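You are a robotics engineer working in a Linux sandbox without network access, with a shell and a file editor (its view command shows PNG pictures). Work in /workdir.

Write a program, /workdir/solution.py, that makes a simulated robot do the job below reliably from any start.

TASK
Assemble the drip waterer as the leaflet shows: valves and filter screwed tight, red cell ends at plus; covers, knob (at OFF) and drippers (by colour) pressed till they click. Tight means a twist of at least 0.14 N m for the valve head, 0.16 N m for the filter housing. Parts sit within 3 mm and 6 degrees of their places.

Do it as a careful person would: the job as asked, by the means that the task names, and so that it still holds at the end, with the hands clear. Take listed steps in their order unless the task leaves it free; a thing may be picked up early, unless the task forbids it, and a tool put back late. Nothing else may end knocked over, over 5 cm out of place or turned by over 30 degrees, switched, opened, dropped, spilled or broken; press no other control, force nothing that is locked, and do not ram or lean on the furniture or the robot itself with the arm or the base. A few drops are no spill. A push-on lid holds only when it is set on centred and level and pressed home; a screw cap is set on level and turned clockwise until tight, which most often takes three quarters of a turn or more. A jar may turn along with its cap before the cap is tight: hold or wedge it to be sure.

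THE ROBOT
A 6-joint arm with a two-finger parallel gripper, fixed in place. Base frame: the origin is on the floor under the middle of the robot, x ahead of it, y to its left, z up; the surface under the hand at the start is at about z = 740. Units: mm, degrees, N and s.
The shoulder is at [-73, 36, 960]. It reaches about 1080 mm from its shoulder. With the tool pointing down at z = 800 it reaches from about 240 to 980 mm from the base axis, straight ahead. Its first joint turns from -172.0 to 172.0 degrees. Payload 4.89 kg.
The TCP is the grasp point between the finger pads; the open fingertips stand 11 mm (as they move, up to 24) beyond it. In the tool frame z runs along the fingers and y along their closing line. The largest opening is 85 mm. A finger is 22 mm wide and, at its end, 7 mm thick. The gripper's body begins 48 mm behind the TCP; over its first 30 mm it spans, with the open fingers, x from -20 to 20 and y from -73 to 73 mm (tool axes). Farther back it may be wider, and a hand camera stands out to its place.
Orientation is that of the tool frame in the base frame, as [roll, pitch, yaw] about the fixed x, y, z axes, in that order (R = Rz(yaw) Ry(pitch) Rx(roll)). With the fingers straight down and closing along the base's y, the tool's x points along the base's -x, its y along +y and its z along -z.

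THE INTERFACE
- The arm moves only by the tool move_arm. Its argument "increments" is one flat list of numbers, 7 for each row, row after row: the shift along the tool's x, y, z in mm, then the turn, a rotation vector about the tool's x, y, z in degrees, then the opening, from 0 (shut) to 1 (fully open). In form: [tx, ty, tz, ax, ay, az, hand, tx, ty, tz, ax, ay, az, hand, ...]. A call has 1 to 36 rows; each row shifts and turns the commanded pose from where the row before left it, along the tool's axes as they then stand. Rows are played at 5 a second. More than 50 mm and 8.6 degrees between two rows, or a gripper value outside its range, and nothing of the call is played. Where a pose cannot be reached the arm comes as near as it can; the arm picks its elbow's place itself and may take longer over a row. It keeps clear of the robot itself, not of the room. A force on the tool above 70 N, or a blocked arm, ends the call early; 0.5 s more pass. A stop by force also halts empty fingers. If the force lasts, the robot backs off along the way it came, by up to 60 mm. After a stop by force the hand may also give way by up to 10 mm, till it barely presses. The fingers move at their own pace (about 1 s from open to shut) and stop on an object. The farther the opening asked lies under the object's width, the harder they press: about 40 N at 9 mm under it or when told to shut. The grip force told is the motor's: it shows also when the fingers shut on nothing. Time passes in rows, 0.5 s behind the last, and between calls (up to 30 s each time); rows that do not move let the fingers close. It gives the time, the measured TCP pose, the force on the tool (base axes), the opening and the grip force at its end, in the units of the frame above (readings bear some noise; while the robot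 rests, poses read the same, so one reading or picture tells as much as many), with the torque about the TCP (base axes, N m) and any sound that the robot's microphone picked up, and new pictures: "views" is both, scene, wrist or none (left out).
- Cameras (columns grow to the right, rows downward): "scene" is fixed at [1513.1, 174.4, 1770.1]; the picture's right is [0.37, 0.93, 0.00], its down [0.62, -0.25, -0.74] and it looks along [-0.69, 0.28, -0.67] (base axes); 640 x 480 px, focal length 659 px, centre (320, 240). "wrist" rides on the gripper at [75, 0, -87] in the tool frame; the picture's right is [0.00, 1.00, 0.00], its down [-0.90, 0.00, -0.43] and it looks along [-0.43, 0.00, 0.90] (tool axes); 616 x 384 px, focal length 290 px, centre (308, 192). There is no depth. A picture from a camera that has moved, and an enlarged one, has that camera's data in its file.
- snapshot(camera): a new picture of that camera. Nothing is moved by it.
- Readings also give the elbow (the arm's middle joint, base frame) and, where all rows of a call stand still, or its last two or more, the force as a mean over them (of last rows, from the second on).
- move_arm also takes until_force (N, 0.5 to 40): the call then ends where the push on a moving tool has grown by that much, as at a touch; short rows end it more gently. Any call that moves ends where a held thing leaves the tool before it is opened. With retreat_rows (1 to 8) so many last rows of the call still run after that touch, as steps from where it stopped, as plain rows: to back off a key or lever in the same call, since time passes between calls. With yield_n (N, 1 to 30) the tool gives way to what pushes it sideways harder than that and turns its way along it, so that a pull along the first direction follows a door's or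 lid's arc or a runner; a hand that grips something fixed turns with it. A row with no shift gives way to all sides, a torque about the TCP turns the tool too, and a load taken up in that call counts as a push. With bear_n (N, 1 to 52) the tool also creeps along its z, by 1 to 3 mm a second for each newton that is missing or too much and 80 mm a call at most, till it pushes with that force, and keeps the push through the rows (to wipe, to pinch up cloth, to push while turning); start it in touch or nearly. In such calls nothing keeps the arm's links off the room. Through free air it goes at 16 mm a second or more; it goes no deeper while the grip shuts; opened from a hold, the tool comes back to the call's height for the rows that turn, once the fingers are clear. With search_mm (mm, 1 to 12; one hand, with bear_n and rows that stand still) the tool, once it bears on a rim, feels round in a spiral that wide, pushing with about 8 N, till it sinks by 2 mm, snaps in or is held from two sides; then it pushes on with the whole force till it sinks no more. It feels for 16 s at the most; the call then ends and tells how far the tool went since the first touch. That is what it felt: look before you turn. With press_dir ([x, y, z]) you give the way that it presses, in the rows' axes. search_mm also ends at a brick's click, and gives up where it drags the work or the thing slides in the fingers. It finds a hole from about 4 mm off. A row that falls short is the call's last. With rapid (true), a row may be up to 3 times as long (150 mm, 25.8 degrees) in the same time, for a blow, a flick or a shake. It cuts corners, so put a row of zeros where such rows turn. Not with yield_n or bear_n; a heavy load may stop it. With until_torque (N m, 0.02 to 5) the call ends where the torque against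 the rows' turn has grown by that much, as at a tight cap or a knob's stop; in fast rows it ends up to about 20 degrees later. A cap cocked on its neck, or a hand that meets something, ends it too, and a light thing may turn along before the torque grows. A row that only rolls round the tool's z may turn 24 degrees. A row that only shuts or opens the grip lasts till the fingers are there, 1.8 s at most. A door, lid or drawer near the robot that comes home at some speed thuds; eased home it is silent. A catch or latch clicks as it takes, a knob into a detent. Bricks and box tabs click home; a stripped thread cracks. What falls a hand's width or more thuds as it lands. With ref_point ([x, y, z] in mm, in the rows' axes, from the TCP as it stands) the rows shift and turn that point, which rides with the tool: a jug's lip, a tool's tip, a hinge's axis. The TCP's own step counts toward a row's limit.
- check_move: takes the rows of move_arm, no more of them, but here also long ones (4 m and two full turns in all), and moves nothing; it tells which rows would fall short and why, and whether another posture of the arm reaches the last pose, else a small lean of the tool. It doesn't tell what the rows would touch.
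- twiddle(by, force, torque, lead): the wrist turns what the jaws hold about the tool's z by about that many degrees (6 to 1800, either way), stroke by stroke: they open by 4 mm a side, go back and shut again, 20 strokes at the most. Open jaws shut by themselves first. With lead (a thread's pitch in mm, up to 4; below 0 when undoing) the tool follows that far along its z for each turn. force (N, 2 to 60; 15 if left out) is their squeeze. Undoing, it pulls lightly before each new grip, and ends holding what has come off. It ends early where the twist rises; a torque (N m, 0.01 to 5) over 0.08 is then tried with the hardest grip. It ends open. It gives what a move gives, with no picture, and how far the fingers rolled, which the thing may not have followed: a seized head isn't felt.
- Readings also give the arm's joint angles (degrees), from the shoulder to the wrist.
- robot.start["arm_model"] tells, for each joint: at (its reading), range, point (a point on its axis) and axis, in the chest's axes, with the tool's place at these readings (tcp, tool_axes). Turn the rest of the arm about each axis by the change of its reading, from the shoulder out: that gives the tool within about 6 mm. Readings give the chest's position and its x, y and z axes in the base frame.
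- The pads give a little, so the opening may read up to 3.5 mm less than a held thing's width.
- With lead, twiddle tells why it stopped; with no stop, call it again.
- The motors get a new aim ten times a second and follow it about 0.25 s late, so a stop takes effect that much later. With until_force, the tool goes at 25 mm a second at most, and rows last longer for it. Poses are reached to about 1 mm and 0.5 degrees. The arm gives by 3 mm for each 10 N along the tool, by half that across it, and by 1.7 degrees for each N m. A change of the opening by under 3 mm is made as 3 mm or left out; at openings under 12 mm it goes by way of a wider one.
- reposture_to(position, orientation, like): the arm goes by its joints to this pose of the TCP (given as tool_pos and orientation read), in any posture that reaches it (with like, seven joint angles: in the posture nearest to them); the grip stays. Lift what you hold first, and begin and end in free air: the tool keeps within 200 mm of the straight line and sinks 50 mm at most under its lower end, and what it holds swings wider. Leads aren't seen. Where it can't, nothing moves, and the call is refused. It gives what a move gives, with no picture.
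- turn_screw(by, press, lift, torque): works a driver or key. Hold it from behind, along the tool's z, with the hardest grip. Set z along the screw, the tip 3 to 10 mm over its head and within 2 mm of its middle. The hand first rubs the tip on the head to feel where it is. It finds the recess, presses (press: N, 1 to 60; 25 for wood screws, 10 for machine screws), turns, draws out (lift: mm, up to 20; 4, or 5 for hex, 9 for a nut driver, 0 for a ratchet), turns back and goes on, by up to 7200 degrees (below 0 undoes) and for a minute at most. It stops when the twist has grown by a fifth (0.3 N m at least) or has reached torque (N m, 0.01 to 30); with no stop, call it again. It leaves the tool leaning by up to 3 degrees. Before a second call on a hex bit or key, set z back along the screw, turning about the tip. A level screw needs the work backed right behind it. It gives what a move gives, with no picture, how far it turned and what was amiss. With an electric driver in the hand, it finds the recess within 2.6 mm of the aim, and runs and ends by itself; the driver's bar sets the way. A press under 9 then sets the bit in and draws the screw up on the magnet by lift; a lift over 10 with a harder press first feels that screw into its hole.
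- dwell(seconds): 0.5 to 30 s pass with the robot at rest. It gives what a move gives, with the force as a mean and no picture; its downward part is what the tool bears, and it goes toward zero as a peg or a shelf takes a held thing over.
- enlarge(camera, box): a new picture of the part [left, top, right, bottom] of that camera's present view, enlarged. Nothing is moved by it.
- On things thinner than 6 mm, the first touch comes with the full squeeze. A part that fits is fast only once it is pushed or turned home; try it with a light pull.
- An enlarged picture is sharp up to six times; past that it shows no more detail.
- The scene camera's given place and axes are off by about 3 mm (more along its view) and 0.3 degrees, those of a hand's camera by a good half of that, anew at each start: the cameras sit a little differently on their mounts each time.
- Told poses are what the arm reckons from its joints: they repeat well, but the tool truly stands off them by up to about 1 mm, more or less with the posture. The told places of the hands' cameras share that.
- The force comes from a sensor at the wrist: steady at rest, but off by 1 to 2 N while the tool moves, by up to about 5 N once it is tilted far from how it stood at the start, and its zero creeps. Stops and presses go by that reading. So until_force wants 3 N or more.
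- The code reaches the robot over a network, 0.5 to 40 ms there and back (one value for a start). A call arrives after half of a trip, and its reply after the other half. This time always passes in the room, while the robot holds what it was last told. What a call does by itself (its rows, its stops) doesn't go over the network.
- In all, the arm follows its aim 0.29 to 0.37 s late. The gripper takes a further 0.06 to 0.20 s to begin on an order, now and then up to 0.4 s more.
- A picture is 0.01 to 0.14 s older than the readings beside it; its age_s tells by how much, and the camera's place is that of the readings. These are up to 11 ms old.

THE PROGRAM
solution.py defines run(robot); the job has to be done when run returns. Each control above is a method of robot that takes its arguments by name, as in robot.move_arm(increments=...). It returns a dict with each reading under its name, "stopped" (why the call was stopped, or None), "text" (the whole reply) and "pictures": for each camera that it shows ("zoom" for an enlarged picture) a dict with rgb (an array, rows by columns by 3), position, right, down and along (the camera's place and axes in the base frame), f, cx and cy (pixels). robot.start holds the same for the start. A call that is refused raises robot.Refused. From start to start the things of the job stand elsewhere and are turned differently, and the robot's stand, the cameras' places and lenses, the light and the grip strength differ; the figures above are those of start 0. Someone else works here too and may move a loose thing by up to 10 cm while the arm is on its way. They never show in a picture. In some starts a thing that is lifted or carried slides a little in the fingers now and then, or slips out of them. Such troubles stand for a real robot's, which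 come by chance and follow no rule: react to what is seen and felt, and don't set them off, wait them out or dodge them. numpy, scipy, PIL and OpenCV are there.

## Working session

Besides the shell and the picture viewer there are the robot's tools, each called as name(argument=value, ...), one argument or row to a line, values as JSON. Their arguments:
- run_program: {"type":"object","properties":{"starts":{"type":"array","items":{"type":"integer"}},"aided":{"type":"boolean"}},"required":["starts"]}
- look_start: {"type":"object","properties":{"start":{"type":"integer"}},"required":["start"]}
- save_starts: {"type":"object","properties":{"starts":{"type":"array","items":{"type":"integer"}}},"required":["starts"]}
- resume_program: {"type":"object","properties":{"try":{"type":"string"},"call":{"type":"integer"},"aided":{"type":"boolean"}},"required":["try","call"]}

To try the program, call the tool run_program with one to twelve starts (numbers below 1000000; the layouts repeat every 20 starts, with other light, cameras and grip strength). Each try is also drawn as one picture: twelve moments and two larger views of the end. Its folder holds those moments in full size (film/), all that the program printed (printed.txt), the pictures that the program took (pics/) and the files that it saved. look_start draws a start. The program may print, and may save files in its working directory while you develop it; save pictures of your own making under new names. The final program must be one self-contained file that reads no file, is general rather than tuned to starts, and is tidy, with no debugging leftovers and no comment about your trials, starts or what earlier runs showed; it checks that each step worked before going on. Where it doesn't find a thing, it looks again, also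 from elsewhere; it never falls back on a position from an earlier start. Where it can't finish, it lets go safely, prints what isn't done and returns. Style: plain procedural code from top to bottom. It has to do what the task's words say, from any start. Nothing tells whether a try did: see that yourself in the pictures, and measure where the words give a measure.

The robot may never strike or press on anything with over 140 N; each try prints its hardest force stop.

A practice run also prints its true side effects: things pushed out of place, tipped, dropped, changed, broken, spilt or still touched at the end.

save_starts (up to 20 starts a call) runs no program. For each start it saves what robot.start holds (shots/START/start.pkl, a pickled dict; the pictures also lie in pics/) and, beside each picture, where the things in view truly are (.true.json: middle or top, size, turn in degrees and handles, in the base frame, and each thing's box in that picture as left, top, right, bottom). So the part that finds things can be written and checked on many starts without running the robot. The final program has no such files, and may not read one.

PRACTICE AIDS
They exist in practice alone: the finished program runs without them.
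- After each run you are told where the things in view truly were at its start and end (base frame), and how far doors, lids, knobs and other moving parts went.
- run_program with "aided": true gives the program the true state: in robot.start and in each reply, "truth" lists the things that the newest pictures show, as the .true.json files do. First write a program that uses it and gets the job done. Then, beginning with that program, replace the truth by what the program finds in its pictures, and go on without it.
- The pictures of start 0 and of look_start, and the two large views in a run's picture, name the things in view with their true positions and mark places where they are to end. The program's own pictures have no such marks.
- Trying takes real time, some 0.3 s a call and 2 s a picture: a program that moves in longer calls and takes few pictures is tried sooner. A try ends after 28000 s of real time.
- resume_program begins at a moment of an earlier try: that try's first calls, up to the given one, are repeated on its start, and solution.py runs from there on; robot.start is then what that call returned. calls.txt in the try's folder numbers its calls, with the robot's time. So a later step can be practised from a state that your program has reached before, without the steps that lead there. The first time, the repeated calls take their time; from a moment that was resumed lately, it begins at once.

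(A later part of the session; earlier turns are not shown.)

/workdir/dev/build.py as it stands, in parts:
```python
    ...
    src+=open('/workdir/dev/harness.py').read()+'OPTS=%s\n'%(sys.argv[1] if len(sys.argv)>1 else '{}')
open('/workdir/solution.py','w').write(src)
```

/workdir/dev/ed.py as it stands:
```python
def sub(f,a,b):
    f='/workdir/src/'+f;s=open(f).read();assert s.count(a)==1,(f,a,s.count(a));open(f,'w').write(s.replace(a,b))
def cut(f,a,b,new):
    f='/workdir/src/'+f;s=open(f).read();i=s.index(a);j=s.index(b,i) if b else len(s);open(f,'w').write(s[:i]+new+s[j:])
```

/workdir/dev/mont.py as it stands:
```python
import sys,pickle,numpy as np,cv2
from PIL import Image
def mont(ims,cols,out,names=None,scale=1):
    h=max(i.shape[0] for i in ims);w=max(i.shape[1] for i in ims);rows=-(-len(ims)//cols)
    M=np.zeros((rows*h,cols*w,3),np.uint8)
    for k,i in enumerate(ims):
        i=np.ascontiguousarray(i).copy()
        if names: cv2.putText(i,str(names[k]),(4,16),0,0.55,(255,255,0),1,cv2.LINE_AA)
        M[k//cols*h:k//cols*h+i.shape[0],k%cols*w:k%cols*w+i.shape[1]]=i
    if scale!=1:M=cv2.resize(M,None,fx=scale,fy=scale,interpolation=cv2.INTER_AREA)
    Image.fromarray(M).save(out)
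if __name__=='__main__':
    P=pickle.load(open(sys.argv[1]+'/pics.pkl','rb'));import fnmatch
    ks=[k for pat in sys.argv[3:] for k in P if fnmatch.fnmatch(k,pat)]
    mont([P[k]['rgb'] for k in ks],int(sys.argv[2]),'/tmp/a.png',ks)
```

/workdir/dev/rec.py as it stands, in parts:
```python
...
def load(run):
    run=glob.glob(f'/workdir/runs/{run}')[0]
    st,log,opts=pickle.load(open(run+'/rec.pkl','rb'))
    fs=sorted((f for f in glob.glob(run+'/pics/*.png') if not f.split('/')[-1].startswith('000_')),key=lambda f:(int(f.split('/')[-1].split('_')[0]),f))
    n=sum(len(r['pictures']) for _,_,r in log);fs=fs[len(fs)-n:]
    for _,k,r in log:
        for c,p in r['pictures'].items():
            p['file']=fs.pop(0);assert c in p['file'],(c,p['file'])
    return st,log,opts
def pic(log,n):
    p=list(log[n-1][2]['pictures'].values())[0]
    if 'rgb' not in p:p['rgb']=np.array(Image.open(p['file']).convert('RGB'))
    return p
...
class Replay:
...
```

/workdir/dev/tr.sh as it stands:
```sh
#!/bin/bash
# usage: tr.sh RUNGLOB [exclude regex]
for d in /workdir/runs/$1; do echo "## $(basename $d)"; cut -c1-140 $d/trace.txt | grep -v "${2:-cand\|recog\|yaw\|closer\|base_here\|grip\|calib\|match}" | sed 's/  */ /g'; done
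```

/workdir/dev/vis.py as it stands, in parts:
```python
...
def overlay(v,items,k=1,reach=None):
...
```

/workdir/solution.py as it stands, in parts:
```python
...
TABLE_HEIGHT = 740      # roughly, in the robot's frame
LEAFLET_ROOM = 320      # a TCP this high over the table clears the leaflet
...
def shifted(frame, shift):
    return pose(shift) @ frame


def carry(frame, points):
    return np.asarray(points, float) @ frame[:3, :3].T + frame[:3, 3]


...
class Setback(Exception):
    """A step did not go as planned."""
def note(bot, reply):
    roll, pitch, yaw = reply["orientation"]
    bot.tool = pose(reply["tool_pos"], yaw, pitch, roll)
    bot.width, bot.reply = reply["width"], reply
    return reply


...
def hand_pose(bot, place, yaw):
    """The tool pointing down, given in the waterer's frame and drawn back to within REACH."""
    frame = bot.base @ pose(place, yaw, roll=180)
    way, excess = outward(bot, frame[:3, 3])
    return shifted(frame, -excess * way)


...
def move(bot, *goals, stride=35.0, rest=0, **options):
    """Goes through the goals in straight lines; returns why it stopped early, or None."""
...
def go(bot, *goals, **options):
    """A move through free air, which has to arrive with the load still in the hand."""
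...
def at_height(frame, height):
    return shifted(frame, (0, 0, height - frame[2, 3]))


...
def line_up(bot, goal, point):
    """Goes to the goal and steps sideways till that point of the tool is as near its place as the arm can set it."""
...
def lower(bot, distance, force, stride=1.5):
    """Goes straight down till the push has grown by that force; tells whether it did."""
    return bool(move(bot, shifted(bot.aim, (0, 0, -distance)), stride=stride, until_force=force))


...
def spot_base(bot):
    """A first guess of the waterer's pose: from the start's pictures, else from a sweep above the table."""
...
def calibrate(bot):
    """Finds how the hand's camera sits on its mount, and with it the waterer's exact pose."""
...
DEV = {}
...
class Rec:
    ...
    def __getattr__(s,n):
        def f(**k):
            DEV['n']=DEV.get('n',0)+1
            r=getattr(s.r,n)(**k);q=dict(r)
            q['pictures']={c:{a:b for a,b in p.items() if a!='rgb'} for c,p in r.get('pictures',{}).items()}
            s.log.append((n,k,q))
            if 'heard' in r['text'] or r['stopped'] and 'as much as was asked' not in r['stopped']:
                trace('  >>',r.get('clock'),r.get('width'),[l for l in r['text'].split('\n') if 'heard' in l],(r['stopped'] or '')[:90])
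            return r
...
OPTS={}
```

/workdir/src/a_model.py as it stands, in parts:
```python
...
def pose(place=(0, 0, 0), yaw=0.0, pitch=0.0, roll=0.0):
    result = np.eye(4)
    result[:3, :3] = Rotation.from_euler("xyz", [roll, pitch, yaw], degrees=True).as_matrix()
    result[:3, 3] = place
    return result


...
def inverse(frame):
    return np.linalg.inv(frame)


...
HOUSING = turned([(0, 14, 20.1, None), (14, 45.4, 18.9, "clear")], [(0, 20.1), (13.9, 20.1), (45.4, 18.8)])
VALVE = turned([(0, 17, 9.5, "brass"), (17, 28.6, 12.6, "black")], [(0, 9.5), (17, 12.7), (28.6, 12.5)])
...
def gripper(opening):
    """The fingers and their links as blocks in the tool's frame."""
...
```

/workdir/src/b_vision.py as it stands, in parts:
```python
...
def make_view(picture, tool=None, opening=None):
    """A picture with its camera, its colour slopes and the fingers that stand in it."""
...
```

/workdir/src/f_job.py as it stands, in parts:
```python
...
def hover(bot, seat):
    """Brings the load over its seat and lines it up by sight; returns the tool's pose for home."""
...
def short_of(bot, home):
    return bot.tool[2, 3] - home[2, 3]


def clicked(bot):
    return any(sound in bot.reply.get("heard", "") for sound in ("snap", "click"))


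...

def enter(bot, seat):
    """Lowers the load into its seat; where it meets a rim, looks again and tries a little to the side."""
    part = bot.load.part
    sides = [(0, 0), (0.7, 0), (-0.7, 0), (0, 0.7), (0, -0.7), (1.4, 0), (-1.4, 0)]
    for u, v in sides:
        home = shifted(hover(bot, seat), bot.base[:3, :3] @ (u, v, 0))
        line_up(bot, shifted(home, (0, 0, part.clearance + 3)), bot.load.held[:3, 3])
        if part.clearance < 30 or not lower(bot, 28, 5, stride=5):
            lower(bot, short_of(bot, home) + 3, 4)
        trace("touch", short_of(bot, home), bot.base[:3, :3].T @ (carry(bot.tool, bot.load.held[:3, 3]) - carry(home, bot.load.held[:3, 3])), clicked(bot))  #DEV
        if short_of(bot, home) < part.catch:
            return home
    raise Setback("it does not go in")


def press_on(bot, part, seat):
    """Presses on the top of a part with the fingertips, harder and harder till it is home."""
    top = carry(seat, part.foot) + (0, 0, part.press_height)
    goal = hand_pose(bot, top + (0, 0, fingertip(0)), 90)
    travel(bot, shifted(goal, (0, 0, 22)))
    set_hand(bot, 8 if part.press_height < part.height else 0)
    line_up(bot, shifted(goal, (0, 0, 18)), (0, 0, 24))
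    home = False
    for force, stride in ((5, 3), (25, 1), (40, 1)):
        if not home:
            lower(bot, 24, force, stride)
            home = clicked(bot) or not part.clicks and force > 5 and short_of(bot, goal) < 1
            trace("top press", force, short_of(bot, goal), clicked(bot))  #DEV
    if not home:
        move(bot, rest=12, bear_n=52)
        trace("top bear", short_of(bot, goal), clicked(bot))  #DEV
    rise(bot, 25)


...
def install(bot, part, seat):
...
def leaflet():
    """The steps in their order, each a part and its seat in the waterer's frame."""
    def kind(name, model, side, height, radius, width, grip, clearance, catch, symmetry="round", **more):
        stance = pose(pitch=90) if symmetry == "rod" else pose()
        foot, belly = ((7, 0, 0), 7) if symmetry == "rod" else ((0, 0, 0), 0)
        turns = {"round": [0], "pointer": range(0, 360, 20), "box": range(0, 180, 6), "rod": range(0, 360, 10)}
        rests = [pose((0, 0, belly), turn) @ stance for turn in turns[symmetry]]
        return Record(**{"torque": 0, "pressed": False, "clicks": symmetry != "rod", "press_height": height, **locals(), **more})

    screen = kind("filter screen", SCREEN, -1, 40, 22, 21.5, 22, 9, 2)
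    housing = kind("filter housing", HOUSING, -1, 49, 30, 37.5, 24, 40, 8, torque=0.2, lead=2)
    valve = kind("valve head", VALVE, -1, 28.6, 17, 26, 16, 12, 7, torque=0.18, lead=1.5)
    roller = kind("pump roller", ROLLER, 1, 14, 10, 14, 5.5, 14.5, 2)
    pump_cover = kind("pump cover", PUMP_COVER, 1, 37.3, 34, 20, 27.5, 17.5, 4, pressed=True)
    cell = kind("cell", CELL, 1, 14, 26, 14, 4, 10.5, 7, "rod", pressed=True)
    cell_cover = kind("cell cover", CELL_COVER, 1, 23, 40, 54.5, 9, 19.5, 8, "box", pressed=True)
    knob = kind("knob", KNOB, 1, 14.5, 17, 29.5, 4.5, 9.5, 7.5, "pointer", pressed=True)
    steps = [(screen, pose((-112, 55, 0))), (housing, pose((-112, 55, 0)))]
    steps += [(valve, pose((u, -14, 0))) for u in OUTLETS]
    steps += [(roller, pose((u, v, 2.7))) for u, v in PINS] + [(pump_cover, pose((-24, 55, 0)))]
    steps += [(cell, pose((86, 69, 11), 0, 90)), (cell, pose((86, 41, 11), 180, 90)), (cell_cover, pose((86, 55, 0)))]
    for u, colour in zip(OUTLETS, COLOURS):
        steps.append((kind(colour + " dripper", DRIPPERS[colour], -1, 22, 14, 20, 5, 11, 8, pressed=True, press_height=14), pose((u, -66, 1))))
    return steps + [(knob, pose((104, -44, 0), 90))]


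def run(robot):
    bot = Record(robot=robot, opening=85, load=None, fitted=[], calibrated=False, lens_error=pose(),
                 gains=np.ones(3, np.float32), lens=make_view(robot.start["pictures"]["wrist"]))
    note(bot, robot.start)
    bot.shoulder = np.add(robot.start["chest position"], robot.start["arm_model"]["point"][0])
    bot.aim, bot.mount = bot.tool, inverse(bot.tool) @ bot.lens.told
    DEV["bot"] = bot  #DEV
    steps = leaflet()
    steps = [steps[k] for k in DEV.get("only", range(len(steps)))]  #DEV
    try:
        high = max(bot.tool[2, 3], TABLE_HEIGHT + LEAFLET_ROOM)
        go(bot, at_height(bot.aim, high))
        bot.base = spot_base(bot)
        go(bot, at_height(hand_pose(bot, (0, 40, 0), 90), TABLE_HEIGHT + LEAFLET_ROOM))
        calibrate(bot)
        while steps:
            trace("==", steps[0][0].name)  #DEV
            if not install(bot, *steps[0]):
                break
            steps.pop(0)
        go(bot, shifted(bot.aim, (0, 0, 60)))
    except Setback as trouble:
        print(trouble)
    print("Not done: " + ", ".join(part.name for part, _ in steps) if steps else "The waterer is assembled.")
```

View /workdir/runs/015_start24/film.png

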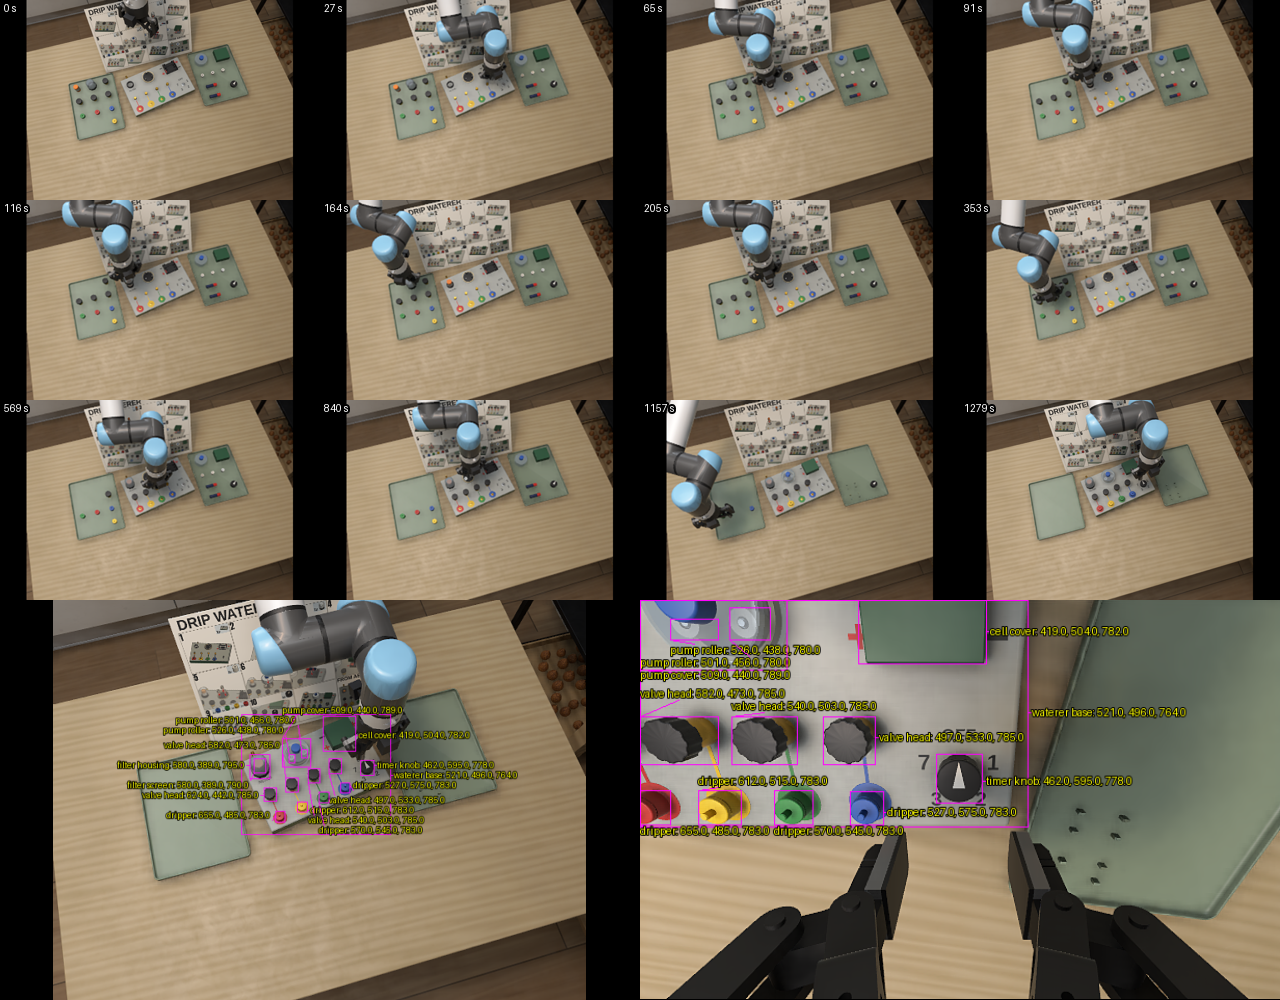

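```bash
cd /workdir && ls -la --time-style=full-iso runs/015_start2*/trace.txt; dev/tr.sh '015_start24' 'cand\|recog\|yaw\|calib\|closer\|base_here\|grip\|>>' | awk '{printf "%s | ", $0} NR%3==0{print ""}' | cut -c1-260; sed -n '125,165p' runs/015_start25/calls.txt | cut -c1-170
```

```text
-rw-r--r-- 1 agent agent  4056 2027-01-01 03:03:32.833969739 +0000 runs/015_start21/trace.txt
-rw-r--r-- 1 agent agent 16458 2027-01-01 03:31:24.669403699 +0000 runs/015_start24/trace.txt
-rw-r--r-- 1 agent agent  4350 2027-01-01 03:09:23.191899905 +0000 runs/015_start25/trace.txt
-rw-r--r-- 1 agent agent  4086 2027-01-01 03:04:09.207142906 +0000 runs/015_start26/trace.txt
## 015_start24 | 4 match_base 0.69 [-0.66 -1.12 2.12 0.5 ] [0.97] | 16 == filter screen | 
30 in hand [ 0.15 0.24 0.07 -0.16 -0. ] [0.88] [ 0.66 0. 47.25] | 36 touch 2.9 [-0.09 0.4 2.9 ] False | 39 in hand [ 0.04 0.08 0.06 -0.14 -0. ] [0.9] [ 0.72 0.24 47.31] | 
41 touch 3.56 [-0.39 0.27 3.56] False | 44 in hand [ 0.07 0.03 0.02 -0.13 -0. ] [0.89] [ 0.68 0.32 47.37] | 47 touch -0.19 [ 0.95 0.42 -0.19] False | 
51 seated [-0.17 0.1 -0.55 -0. ] [0.81] [0.61] | 51 == filter housing | 65 in hand [-0.03 0.13 0.03 0.54 -0. ] [0.72] [ 0.28 0. 46.74] | 
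68 touch 9.71 [-0.11 -0.16 9.71] False | 71 in hand [-0.24 0.05 0.1 0.64 0. ] [0.71] [ 0.52 0.13 46.76] | 74 touch 9.63 [-0.37 -0.06 9.63] False | 
77 in hand [-0.24 0.03 0.04 0.3 0. ] [0.72] [ 0.6 0.18 46.85] | 83 touch 9.45 [ 0.01 -0.56 9.45] False | 86 in hand [-0.25 -0.02 -0.02 0.52 0. ] [0.72] [ 0.5 0.22 46.89] | 
93 touch 9.64 [ 0.62 -0.45 9.64] False | 96 in hand [-0.16 0.02 0.03 0.19 0. ] [0.7] [ 0.51 0.2 46.86] | 103 touch 9.49 [-1.05 -0.44 9.49] False | 
106 in hand [-0.17 -0.01 0.04 0.51 0. ] [0.72] [ 0.45 0.22 46.88] | 113 touch 9.74 [0.01 0.33 9.75] False | 116 in hand [-0.26 -0.01 -0.01 0.43 0. ] [0.72] [ 0.53 0.21 46.92] | 
122 touch 9.14 [0.49 0.1 9.14] False | 141 in hand [ 0.14 0.13 0.01 0.48 -0. ] [0.73] [-0.02 0. 46.68] | 145 touch 9.77 [-0.39 -0.41 9.77] False | 
148 in hand [-0.24 0.04 0.06 0.41 0. ] [0.74] [ 0.36 0.13 46.68] | 151 touch 9.59 [-0.38 -0.08 9.59] False | 154 in hand [-0.22 0.03 0.09 0.46 0. ] [0.72] [ 0.33 0.17 46.74] | 
157 touch 9.63 [-0.13 -0.34 9.63] False | 160 in hand [-0.2 0.01 -0. 0.39 0. ] [0.72] [ 0.34 0.19 46.83] | 163 touch 9.23 [-0.49 -0.08 9.22] False | 
166 in hand [-0.16 0.01 0. 0.42 -0. ] [0.72] [ 0.34 0.2 46.82] | 169 touch 9.41 [ 0.18 -0.47 9.41] False | 172 in hand [-0.21 0.01 -0.02 0.37 -0. ] [0.73] [ 0.39 0.21 46.83] | 
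175 touch 9.38 [ 0.52 -0.48 9.38] False | 178 in hand [-0.15 -0. -0.02 0.62 -0. ] [0.67] [ 0.36 0.22 46.81] | 181 touch 9.25 [-0.2 -0.08 9.25] False | 
199 in hand [ 0.11 0.11 -0.08 0.22 -0. ] [0.69] [ 0.38 0. 46.94] | 202 touch 9.28 [ 0.18 -0.78 9.28] False | 205 in hand [-0.08 0.03 -0. 0.36 -0. ] [0.7] [ 0.6 0.11 46.86] | 
208 touch 9.31 [-0.46 -0.71 9.31] False | 211 in hand [-0.22 -0. -0.04 0.44 0. ] [0.72] [ 0.7 0.15 46.85] | 214 touch 9.19 [-0.08 -0.57 9.19] False | 
217 in hand [-0.22 -0.01 -0.03 0.4 0. ] [0.71] [ 0.7 0.15 46.81] | 220 touch 5.5 [-0.54 0.23 5.5 ] False | 221 twiddle the twist at the wrist rose to the torque asked for | 
221 screwed 0.4 | 225 seated [-0.02 -0.01 -1.56 0. ] [0.55] [0.95] | 225 == valve head | 
239 in hand [-0.04 0.13 -0.21 1.58 -0. ] [0.86] [ 0.07 0. 39.81] | 241 touch 3.71 [0.13 0.48 3.71] False | 242 twiddle the twist at the wrist rose to the torque asked for | 
242 screwed 0.91 | 246 seated [-0.01 -0.01 1.71 0. ] [0.46] [0.82] | 246 == valve head | 
264 in hand [-0.1 0.15 -0.16 1.42 -0. ] [0.83] [ 0.54 0. 40.28] | 266 touch 3.89 [0.06 0.32 3.89] False | 267 twiddle the twist at the wrist rose to the torque asked for | 
267 screwed 1.09 | 271 seated [-0.03 -0.03 0.52 0. ] [0.69] [0.89] | 271 == valve head | 
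286 in hand [0.21 0.15 0.31 1.42 0. ] [0.8] [-0.73 0. 40.2 ] | 292 touch 4.64 [-0.08 0.53 4.64] False | 293 twiddle the twist at the wrist rose to the torque asked for | 
293 screwed 0.64 | 297 seated [-0.05 -0.05 0.35 0. ] [0.74] [1.] | 297 == valve head | 
312 in hand [-0.28 0.14 -0.23 0.68 -0. ] [0.82] [ 0.01 0. 40.43] | 315 touch 3.78 [-0.36 0.03 3.78] False | 316 twiddle the twist at the wrist rose to the torque asked for | 
316 screwed 1.28 | 320 seated [ 0.01 0.01 0.36 -0. ] [0.74] [1.] | 320 == pump roller | 
335 in hand [-0.07 0.13 -0.08 0.06 -0. ] [0.93] [-0.05 0. 30.73] | 337 touch -0.1 [ 0.15 0.33 -0.1 ] False | 341 seated [-0.02 0.01 -0.07 -0. ] [0.58] [0.93] | 
341 == pump roller | 357 in hand [ 0.03 0.16 -0.05 0.22 -0. ] [0.88] [ 0.02 0. 30.83] | 359 touch -0.0 [ 0.49 0.95 -0. ] False | 
363 seated [-0.05 0.04 -1.07 -0. ] [0.67] [0.39] | 363 == pump roller | 381 in hand [-0.22 0.13 -0.13 0.32 -0. ] [0.91] [ 0.87 0. 30.1 ] | 
383 touch 14.36 [-0.45 -0.54 14.35] False | 386 in hand [-0. 0.08 -0.09 0.31 -0. ] [0.88] [ 0.72 0.13 29.97] | 390 touch 0.05 [-0.4 0.64 0.04] False | 
394 seated [-0.04 0.03 -0.5 -0. ] [0.58] [0.98] | 394 == pump cover | 412 in hand [ 0.36 0.23 -0.52 -0.34 -0. ] [0.83] [-0.57 0. 52.8 ] | 
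415 touch 1.26 [0.36 0.4 1.26] False | 416 press 12 1.26 False | 417 press 22 -0.04 True | 
422 seated [-0.25 0.15 -0.19 -0. ] [0.83] [0.87] | 422 == cell | 437 in hand [-0.49 0.15 -0.02 -0.03 0. ] [0.92] [ 0.35 0. 21.46] | 
442 touch 6.17 [ 0.3 -0.45 6.17] False | 443 press 12 3.37 False | 444 press 22 -0.73 False | 
455 top press 5 -0.3 False | 456 top press 25 -0.4 False | 459 seated [-0.04 0.03 1.27 -0.75] [0.76] [0.82] | 
459 == cell | 475 in hand [-0.25 0.12 -0.18 -0.35 -0. ] [0.88] [-0.27 0. 22.57] | 479 touch 4.62 [-0.23 0.23 4.62] False | 
480 press 12 -0.98 False | 481 press 22 -0.98 False | 488 top press 5 -0.4 False | 
489 top press 25 -0.4 False | 492 seated [-0.05 0.03 1.17 0.34] [0.79] [0.74] | 492 == cell cover | 
506 in hand [ 0.65 0.26 -0.12 -0.47 0. ] [0.96] [ 0.45 0. 28.79] | 508 touch 1.54 [-0.1 -0.01 1.55] False | 509 press 12 1.54 False | 
510 press 22 1.54 False | 517 top press 5 1.5 False | 518 top press 25 0.3 True | 
521 seated [-0.12 0.31 0.71 -0.06] [0.94] [0.98] | 521 == red dripper | 535 in hand [ 0.08 0.21 0.21 -0.29 0. ] [0.79] [-0.36 0. 30.32] | 
537 touch 8.35 [ 0.57 -0.5 8.35] False | 540 in hand [-0.07 0.11 0.15 -0.32 0. ] [0.83] [-0.34 0.21 30.52] | 542 touch 8.18 [-0.19 -0.54 8.18] False | 
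545 in hand [-0.02 0.03 0.12 -0.27 0. ] [0.88] [-0.47 0.32 30.67] | 547 touch 7.87 [ 0.31 -0.19 7.87] False | 548 press 12 7.57 False | 
549 press 22 1.07 False | 556 top press 5 2.4 False | 557 top press 25 2.3 False | 
558 top press 40 1.4 True | 561 seated [ 0.12 -0.08 -1.06 0. ] [0.84] [1.] | 561 == yellow dripper | 
579 in hand [-0.09 0.21 -0.05 -0.42 -0. ] [0.86] [ 0.06 0. 29.68] | 581 touch 7.88 [ 0.07 -0.51 7.88] False | 582 press 12 1.18 False | 
583 press 22 0.18 True | 588 seated [ 0.11 -0.07 -0.35 0. ] [0.92] [0.95] | 588 == green dripper | 
606 in hand [-0.11 0.24 -0.06 -0.3 -0. ] [0.81] [-0.47 0. 29.94] | 608 touch 7.77 [-0.32 -1.14 7.77] False | 609 press 12 0.97 False | 
610 press 22 0.87 False | 617 top press 5 2.4 False | 618 top press 25 2.5 False | 
619 top press 40 1.3 True | 622 seated [ 0.04 -0.03 -0.19 0. ] [0.85] [1.] | 622 == blue dripper | 
636 in hand [-0.25 0.22 0.07 -0.31 0. ] [0.74] [-0.51 0. 28.83] | 638 touch 1.09 [-0.24 -0.32 1.1 ] False | 639 press 12 0.99 False | 
640 press 22 -0.21 True | 645 seated [ 0.1 -0.07 1.02 0. ] [0.97] [1.] | 645 == knob | 
662 in hand [ 0.12 0.27 -0.06 0.01 -0.32] [0.86] [-0.07 0. 27.92] | 666 touch 1.88 [-0.09 0.16 1.88] False | 667 press 12 1.88 False | 
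668 press 22 0.48 True | 673 seated [ 0.05 -0.04 1.09 0.42] [0.92] [0.79] | 
125 388.6 s move_arm
126 390.5 s move_arm
127 390.5 s enlarge
128 392.0 s move_arm
129 396.3 s move_arm
130 396.3 s snapshot
131 399.2 s move_arm
132 399.2 s enlarge
133 401.7 s move_arm
134 401.7 s enlarge
135 402.6 s move_arm
136 404.1 s move_arm
137 405.7 s move_arm
138 406.8 s move_arm
139 410.1 s move_arm
140 410.1 s snapshot
141 411.9 s move_arm
142 412.8 s move_arm
143 414.7 s move_arm
144 417.7 s move_arm
145 417.7 s snapshot
146 420.6 s move_arm
147 420.6 s enlarge
148 423.1 s move_arm
149 423.1 s enlarge
150 424.1 s move_arm
151 425.5 s move_arm
152 427.0 s move_arm
153 428.1 s move_arm
154 431.3 s move_arm
155 431.3 s snapshot
156 433.4 s move_arm
157 433.4 s snapshot
158 434.6 s move_arm
159 435.4 s move_arm
160 436.5 s move_arm
```

View /workdir/runs/015_start25/film.png

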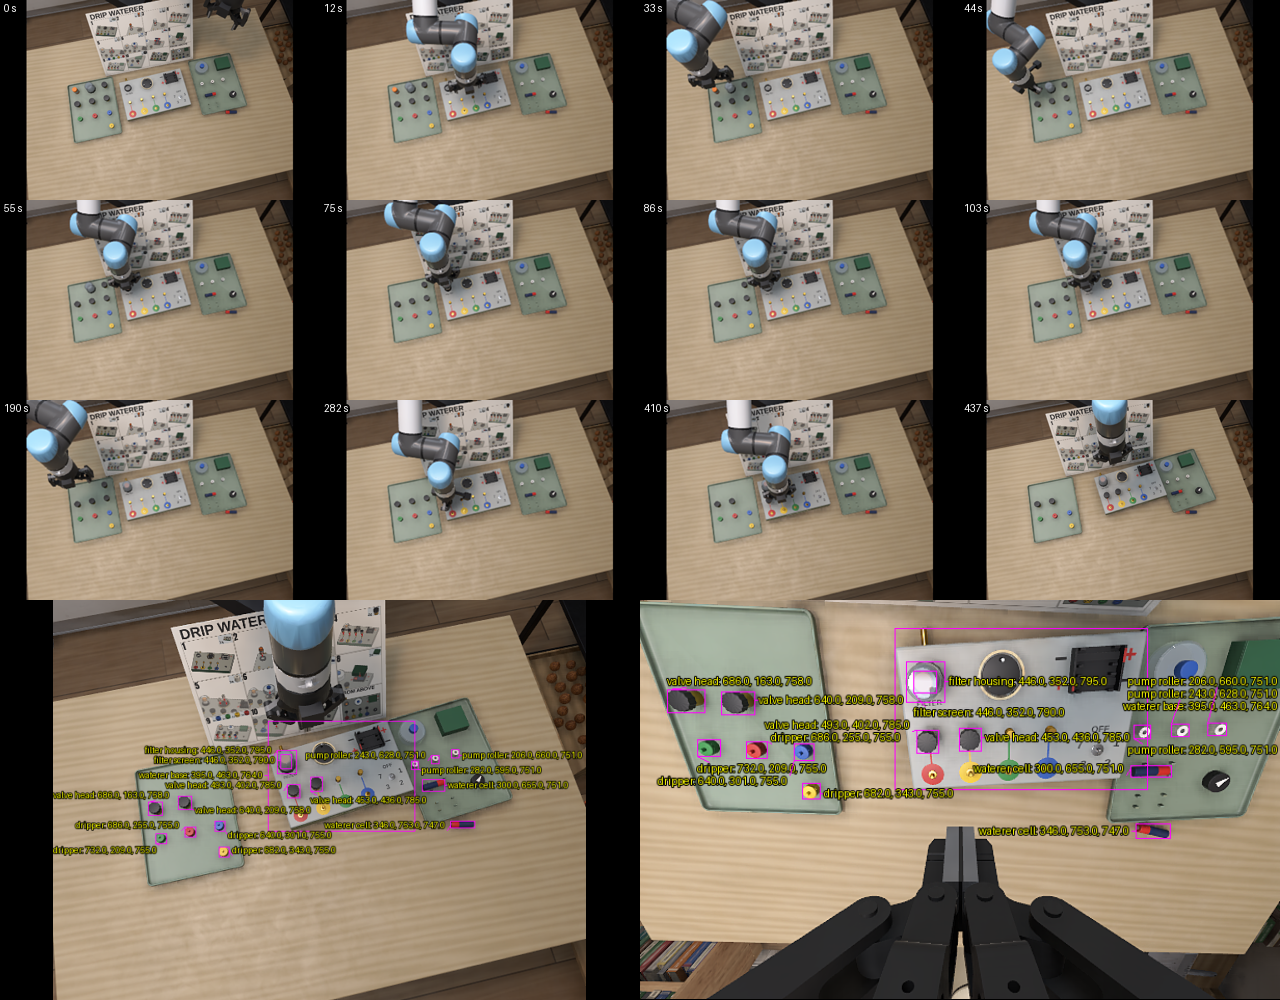

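```bash
cd /workdir && cat dev/vis.py; python3 dev/rec.py c=2 s=1 g=0.8 015_start24 65 225 239 246 015_start25 106 127
```

```text
import sys,pickle,glob,time
sys.path.insert(0,'/workdir/dev')
from mont import mont
for f in ('a_model','b_vision'): exec(open(f'/workdir/src/{f}.py').read())
np.set_printoptions(precision=2,suppress=True,linewidth=160)
def V(c,w=85,fix=None):
    T=None
    if 'tp' in c: T=pose(c['tp']);T[:3,:3]=c['tR']
    v=make_view(c,T,w);v.raw=c['rgb']
    if fix is not None: v.frame=v.told@fix
    return v
def overlay(v,items,k=1,reach=None):
    im=cv2.resize(np.ascontiguousarray(v.raw),None,fx=k,fy=k,interpolation=cv2.INTER_CUBIC)
    for m,F in items:
        P,n=outline(v,m,F);W=carry(F,P);s=in_sight(v,W,[(m,F)])
        for q in project(v,W[s]): cv2.circle(im,tuple(np.round((q*k-.5)*16).astype(int)),14,(255,0,255),-1,cv2.LINE_AA,4)
        if reach:
            e=find_edges(v,m,F,reach)
            for q in e.pixels: cv2.circle(im,tuple(np.round((q*k-.5)*16).astype(int)),10,(0,255,0),-1,cv2.LINE_AA,4)
    return im
def calib(P):
    t=P['scene']['truth'][0]
    vs=[V(P[k]) for k in('c0','c1','c2')]
    B=pose(list(t['centre'][:2])+[770.2],t['yaw'])@pose((2,-2,0))
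    def arr(x):
        for v in vs: v.frame=v.told@pose(x[4:7],*x[7:10])
        return [(v,BASE,B@pose(x[:3],x[3])) for v in vs]
    x,sup=fit(arr,np.zeros(10),[5,5,.01,2,3,3,4,.3,.3,.3],[6,4,2.5,1.5,1,.7])
    F=arr(x)[0][2];v=vs[0]
    g=np.median(sample(v.rgb,project(v,carry(F,[[(u,w,0) for u in range(-130,131,10) for w in (8,15)]])))[0],0)
    return F,pose(x[4:7],*x[7:10]),(g.mean()/g).astype(np.float32)
```

View /tmp/a.png

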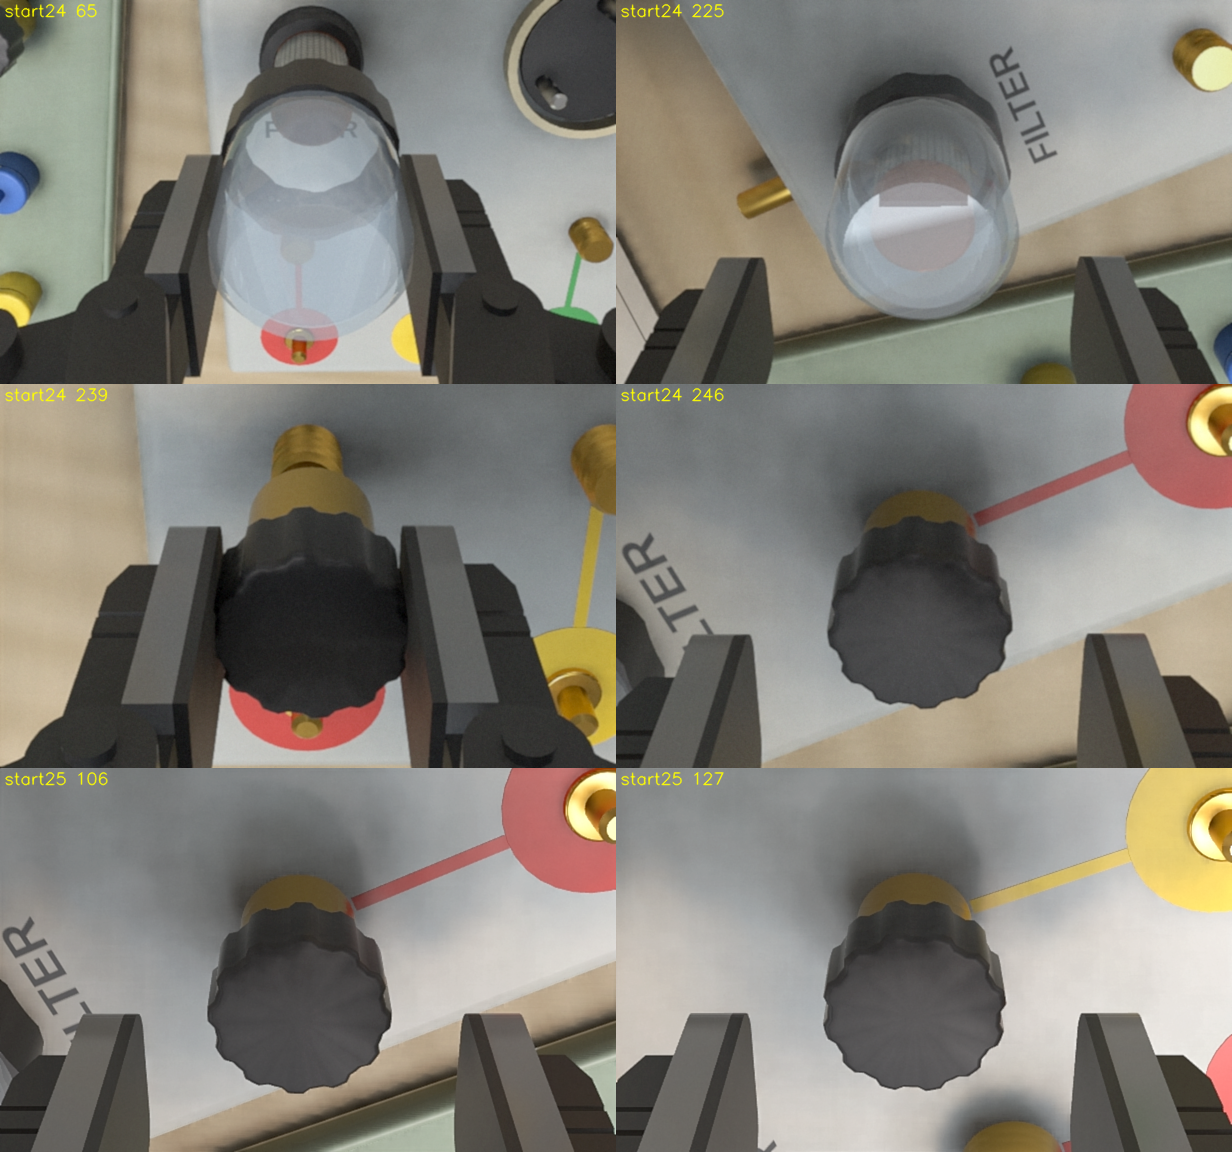

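```bash
cd /workdir && ls runs/015_start24 | head; cat > dev/replay.py <<'E'
"""replay a run offline with the solution it used; gives namespace with DEV['bot'] at a call"""
import sys,glob,pickle,copy
sys.path.insert(0,'/workdir/dev')
from rec import *
def replay(run,stop=None,src=None,hook=None):
    st,log,opts=load(run)
    d=glob.glob(f'/workdir/runs/{run}')[0]
    G={};exec(open(src or d+'/solution.py').read(),G)
    G['DEV'].update(opts)
    if hook: hook(G)
    R=Replay(st,log,stop)
    class W:
        start=st;Refused=KeyError
        def __getattr__(s,n):
            def f(**k):
                r=getattr(R,n)(**k);G['DEV']['n']=R.i;return r
            return f
    try: G['_run'](W())
    except End: pass
    return G,log
E
for s in 21 24 25 26; do [ -f runs/015_start$s/solution.py ] || cp solution.py runs/015_start$s/solution.py; done
cat > /tmp/t1.py <<'E'
import sys;sys.path.insert(0,'/workdir/dev')
from replay import *
S={}
def hook(G):
    tr=G['trace']
    def trace(*a):
        tr(*a)
        if a[0] in('==','in hand','seated','base_here'):
            b=G['DEV']['bot']
            S[G['DEV']['n'],a[0]]=dict(base=b.base,lens_error=b.lens_error,gains=b.gains,mount=b.mount,shoulder=b.shoulder,aim=b.aim,opening=b.opening,width=b.width,held=b.load.held if b.load else None,name=b.load.part.name if b.load else None,lens=(b.lens.focal,b.lens.centre,b.lens.size),k=len(b.fitted),args=a[1:])
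    G['trace']=trace
for run in ('015_start21','015_start24','015_start25','015_start26'):
    S.clear();G,log=replay(run,hook=hook);pickle.dump(S,open(f'/workdir/runs/{run}/states.pkl','wb'));print(run,len(S),G['DEV']['n'])
E
time python3 /tmp/t1.py
```

```text
calls.txt
film
film.png
pics
printed.txt
rec.pkl
solution.py
trace.txt
filter screen: it does not go in
filter screen: it does not go in
filter screen: it does not go in
Not done: filter screen, filter housing, valve head, valve head, valve head, valve head, pump roller, pump roller, pump roller, pump cover, cell, cell, cell cover, red dripper, yellow dripper, green dripper, blue dripper, knob
015_start21 43 175
filter housing: it does not go in
filter housing: it does not go in
The waterer is assembled.
015_start24 116 674
valve head: it left the fingers
valve head: it left the fingers
Not done: valve head, valve head, valve head, pump roller, pump roller, pump roller, pump cover, cell, cell, cell cover, red dripper, yellow dripper, green dripper, blue dripper, knob
015_start25 24 160
filter screen: it does not go in
filter screen: it does not go in
filter screen: it does not go in
Not done: filter screen, filter housing, valve head, valve head, valve head, valve head, pump roller, pump roller, pump roller, pump cover, cell, cell, cell cover, red dripper, yellow dripper, green dripper, blue dripper, knob
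015_start26 43 186
real	0m39.514s
user	0m38.718s
sys	0m1.072s
```

```bash
cd /workdir && cat >> dev/vis.py <<'E'
from rec import load,pic
def state(run):
    return pickle.load(open(glob.glob(f'/workdir/runs/{run}')[0]+'/states.pkl','rb'))
def VV(log,n,s):
    p=pic(log,n);v=make_view(p);v.raw=p['rgb'];v.frame=v.told@s['lens_error'];v.gains=s['gains'];v.tool=v.told@inverse(s['mount']);v.blockers=[(gripper(s['width']),v.tool)]
    return v
E
cat > /tmp/t2.py <<'E'
exec(open('/workdir/dev/vis.py').read())
ims=[]
for run,n,m in (('015_start24',71,HOUSING),('015_start25',61,HOUSING),('015_start24',239,VALVE)):
    st,log,_=load(run);S=state(run);s=S[n,'in hand'];v=VV(log,n,s)
    x=s['args'][0];pv=pose((0,0,18));H=pv@pose(x[:3],0,x[3])@inverse(pv)@s['held']
    ims.append(overlay(v,[(m,v.tool@H)],2,0.8)[:,300:940])
mont(ims,3,'/tmp/a.png',None,1)
E
python3 /tmp/t2.py
```

```text
(no output)
```

View /tmp/a.png

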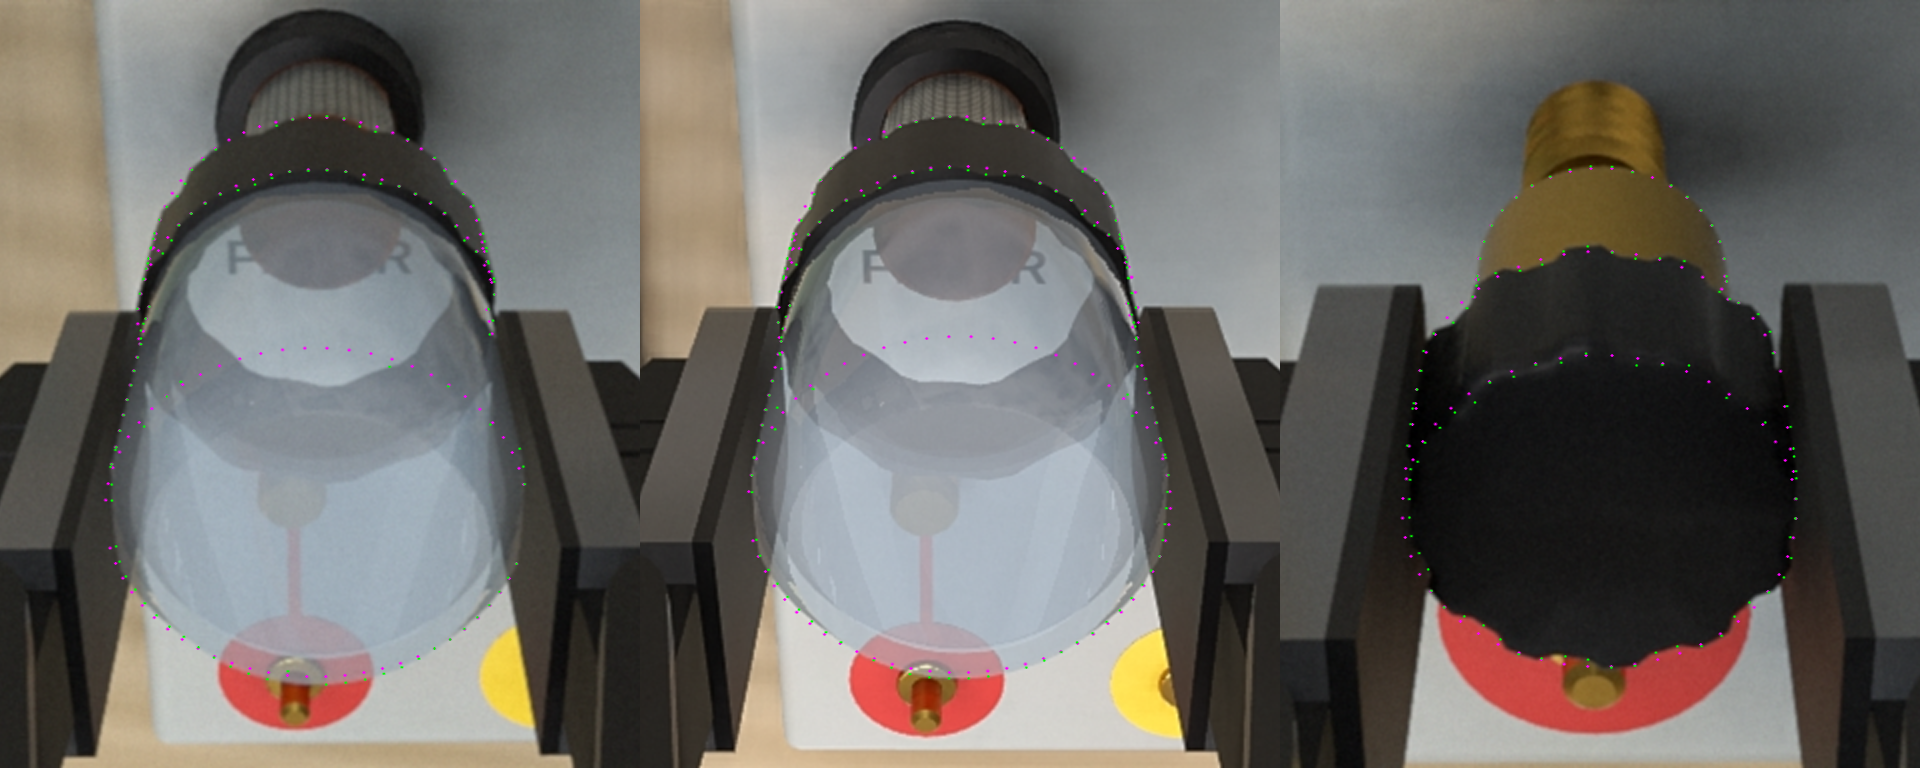

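```bash
cd /workdir && python3 - <<'E'
exec(open('dev/ed.py').read())
cut('f_job.py','def enter(','def press_on','''def enter(bot, seat):
    """Lowers the load into its seat; where it meets a rim, feels round for the way in."""
    part = bot.load.part
    for spiral in (2, 3, 4):
        home = hover(bot, seat)
        home = shifted(home, bot.base[:3, :3] @ DEV.get("offset", (0, 0, 0)))  #DEV
        line_up(bot, shifted(home, (0, 0, part.clearance + 3)), bot.load.held[:3, 3])
        if part.clearance < 30 or not lower(bot, 28, 5, stride=5):
            lower(bot, short_of(bot, home) + 3, 4)
        trace("touch", short_of(bot, home), bot.base[:3, :3].T @ (carry(bot.tool, bot.load.held[:3, 3]) - carry(home, bot.load.held[:3, 3])), clicked(bot))  #DEV
        if short_of(bot, home) > part.catch:
            move(bot, rest=1, bear_n=9, search_mm=spiral)
            bot.aim = bot.tool
            trace("felt", short_of(bot, home), bot.base[:3, :3].T @ (carry(bot.tool, bot.load.held[:3, 3]) - carry(home, bot.load.held[:3, 3])), bot.reply["clock"], bot.reply["contact_force"], bot.reply["text"].split("chest axes")[1][50:])  #DEV
        if short_of(bot, home) < part.catch:
            return home
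    raise Setback("it does not go in")


''')
sub('f_job.py','21.5, 22, 9, 2)','21.5, 22, 9, 7.5, pressed=True, clicks=False)')
cut('f_job.py','def run(robot):',None,'''def survey(bot):
    """Finds the waterer and measures its pose."""
    go(bot, at_height(bot.aim, max(bot.tool[2, 3], TABLE_HEIGHT + LEAFLET_ROOM)))
    bot.base = spot_base(bot)
    go(bot, at_height(hand_pose(bot, (0, 40, 0), 90), TABLE_HEIGHT + LEAFLET_ROOM))
    calibrate(bot)


def run(robot):
    bot = Record(robot=robot, opening=85, load=None, fitted=[], calibrated=False, lens_error=pose(),
                 gains=np.ones(3, np.float32), lens=make_view(robot.start["pictures"]["wrist"]))
    note(bot, robot.start)
    bot.shoulder = np.add(robot.start["chest position"], robot.start["arm_model"]["point"][0])
    bot.aim, bot.mount = bot.tool, inverse(bot.tool) @ bot.lens.told
    steps = leaflet()
    steps = dev_steps(bot, steps)  #DEV
    try:
        survey(bot)
        while steps:
            dev_mark(bot, steps[0][0].name)  #DEV
            if not install(bot, *steps[0]):
                break
            steps.pop(0)
        go(bot, shifted(bot.aim, (0, 0, 60)))
    except Setback as trouble:
        print(trouble)
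    print("Not done: " + ", ".join(part.name for part, _ in steps) if steps else "The waterer is assembled.")
''')
E
cat > dev/harness.py <<'E'


# ---- development harness
import pickle, base64
DEV = {}
def trace(*a):
    np.set_printoptions(precision=2, suppress=True, linewidth=200)
    f=lambda x: round(float(x),2) if isinstance(x,(float,np.floating)) else (np.array(x) if isinstance(x,list) else x)
    DEV.setdefault('log',[]).append(' '.join(str(x) for x in [DEV.get('n',0),*[f(x) for x in a]]).replace('\n',' / '))
    if DEV.get('echo'): print(DEV['log'][-1])
    b=DEV.get('bot')
    if b is not None and hasattr(b,'base') and not a[0].startswith(' '):
        DEV.setdefault('S',{})[DEV.get('n',0),a[0]]=dict(base=b.base,lens_error=b.lens_error,gains=b.gains,mount=b.mount,shoulder=b.shoulder,aim=b.aim,opening=b.opening,width=b.width,held=b.load.held if b.load else None,name=b.load.part.name if b.load else None,lens=(b.lens.focal,b.lens.centre,b.lens.size),k=len(b.fitted),args=a[1:])
def dev_mark(bot,name): trace('==',name,bot.reply.get('clock'))
def dev_steps(bot,steps):
    DEV['bot']=bot;k=0
    if 'state' in DEV:
        s=DEV['s']=pickle.loads(base64.b64decode(DEV['state']));k=s['k']
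        bot.fitted=[(p.model,seat) for p,seat in steps[:k]]
    return [steps[i] for i in DEV.get('only',range(k,len(steps)))]
_survey=survey
def survey(bot):
    if 's' not in DEV: return _survey(bot)
    s=DEV['s']
    for a in ('base','lens_error','gains','mount','shoulder','opening'): setattr(bot,a,s[a])
    bot.lens=Record(focal=s['lens'][0],centre=s['lens'][1],size=s['lens'][2]);bot.calibrated=True
class Rec:
    def __init__(s,r):
        s.r=r;s.start=r.start;s.Refused=r.Refused;s.log=[]
        if 'state' in DEV:
            s.start=dict(r.start);s.start['pictures']=dict(wrist=r.snapshot(camera='wrist')['pictures']['wrist']);s.start.setdefault('arm_model',dict(point=[[0,0,0]]))
    def __getattr__(s,n):
        def f(**k):
            DEV['n']=DEV.get('n',0)+1
            r=getattr(s.r,n)(**k);q=dict(r)
            q['pictures']={c:{a:b for a,b in p.items() if a!='rgb'} for c,p in r.get('pictures',{}).items()}
            s.log.append((n,k,q))
            if 'heard' in r and r['heard']!='snap' or r['stopped'] and 'as much as was asked' not in r['stopped'] and 'torque asked' not in r['stopped']:
                trace('  >>',r.get('clock'),r.get('width'),r.get('heard'),(r['stopped'] or '')[:120])
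            return r
        return f
_run=run
def run(robot):
    DEV.clear();DEV.update(OPTS);R=Rec(robot)
    try:
        if 'script' in DEV: exec(DEV['script'],globals())
        _run(R)
    finally:
        pickle.dump((R.start,R.log,OPTS),open('rec.pkl','wb'));open('trace.txt','w').write('\n'.join(DEV.get('log',[]))+'\n');pickle.dump(DEV.get('S',{}),open('states.pkl','wb'))
E
cat > dev/build.py <<'E'
import sys,glob,re,pickle,base64
src=''.join(open(f).read() for f in sorted(glob.glob('/workdir/src/*.py')))
if len(sys.argv)>1 and sys.argv[1]=='final':
    src=''.join(l for l in src.splitlines(True) if '#DEV' not in l)
else:
    opts=eval(sys.argv[1]) if len(sys.argv)>1 else {}
    if 'resume' in opts:
        run,n=opts.pop('resume');s=dict(pickle.load(open(f'/workdir/runs/{run}/states.pkl','rb'))[n,'==']);s.pop('args')
        opts['state']=base64.b64encode(pickle.dumps(s)).decode()
    if 'script' in opts: opts['script']=open(opts['script']).read()
    src+=open('/workdir/dev/harness.py').read()+'OPTS=%r\n'%opts
open('/workdir/solution.py','w').write(src)
E
python3 dev/build.py "{'resume':('015_start21',16),'only':[0,1,6,9,10,12,13,17],'offset':(1.1,-1.1,0)}"
```

```text
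(no output)
```

resume_program(
  try="015_start21",
  call=16,
)

```text
start 21: the program ran to its end; ended at 491 s after 224 calls; force stops 0; side effects: none; picture: runs/016_start21/film.png
truly, at the start (base frame, mm): waterer base middle [552.0, 456.0, 764.0], turned 134.0 degrees; filter screen middle [746.0, 152.0, 764.0], turned 135.0 degrees; pump roller middle [408.0, 613.0, 751.0], turned 135.0 degrees; pump roller middle [373.0, 648.0, 751.0], turned 135.0 degrees; pump roller middle [337.0, 684.0, 751.0], turned 135.0 degrees; waterer cell middle [467.0, 707.0, 751.0], turned 135.0 degrees; waterer cell middle [431.0, 672.0, 751.0], turned 135.0 degrees; valve head middle [700.0, 290.0, 758.0], turned 135.0 degrees; dripper middle [792.0, 290.0, 755.0], turned 135.0 degrees; valve head middle [746.0, 244.0, 758.0], turned 135.0 degrees; dripper middle [788.0, 378.0, 755.0], turned 135.0 degrees; valve head middle [792.0, 198.0, 758.0], turned 135.0 degrees; dripper middle [838.0, 244.0, 755.0], turned 135.0 degrees; valve head middle [654.0, 244.0, 758.0], turned 135.0 degrees; dripper middle [746.0, 336.0, 755.0], turned 135.0 degrees; filter housing middle [700.0, 198.0, 768.0], turned 135.0 degrees
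truly, at the end (base frame, mm): waterer base middle [552.0, 457.0, 764.0], turned 134.0 degrees; filter screen middle [590.0, 341.0, 790.0], turned 90.0 degrees; pump roller middle [373.0, 648.0, 751.0], turned 135.0 degrees; pump roller middle [337.0, 684.0, 751.0], turned 135.0 degrees; waterer cell middle [467.0, 707.0, 751.0], turned 135.0 degrees; valve head middle [700.0, 290.0, 758.0], turned 135.0 degrees; dripper middle [681.0, 421.0, 783.0], turned 135.0 degrees; valve head middle [746.0, 244.0, 758.0], turned 135.0 degrees; dripper middle [788.0, 378.0, 755.0], turned 135.0 degrees; valve head middle [792.0, 198.0, 758.0], turned 135.0 degrees; dripper middle [838.0, 244.0, 755.0], turned 135.0 degrees; valve head middle [654.0, 244.0, 758.0], turned 135.0 degrees; dripper middle [746.0, 336.0, 755.0], turned 135.0 degrees; filter housing middle [590.0, 341.0, 795.0], turned 165.0 degrees; pump cover middle [529.0, 404.0, 789.0], turned 134.0 degrees; cell cover middle [453.0, 483.0, 782.0], turned 134.0 degrees
The waterer is assembled.
```

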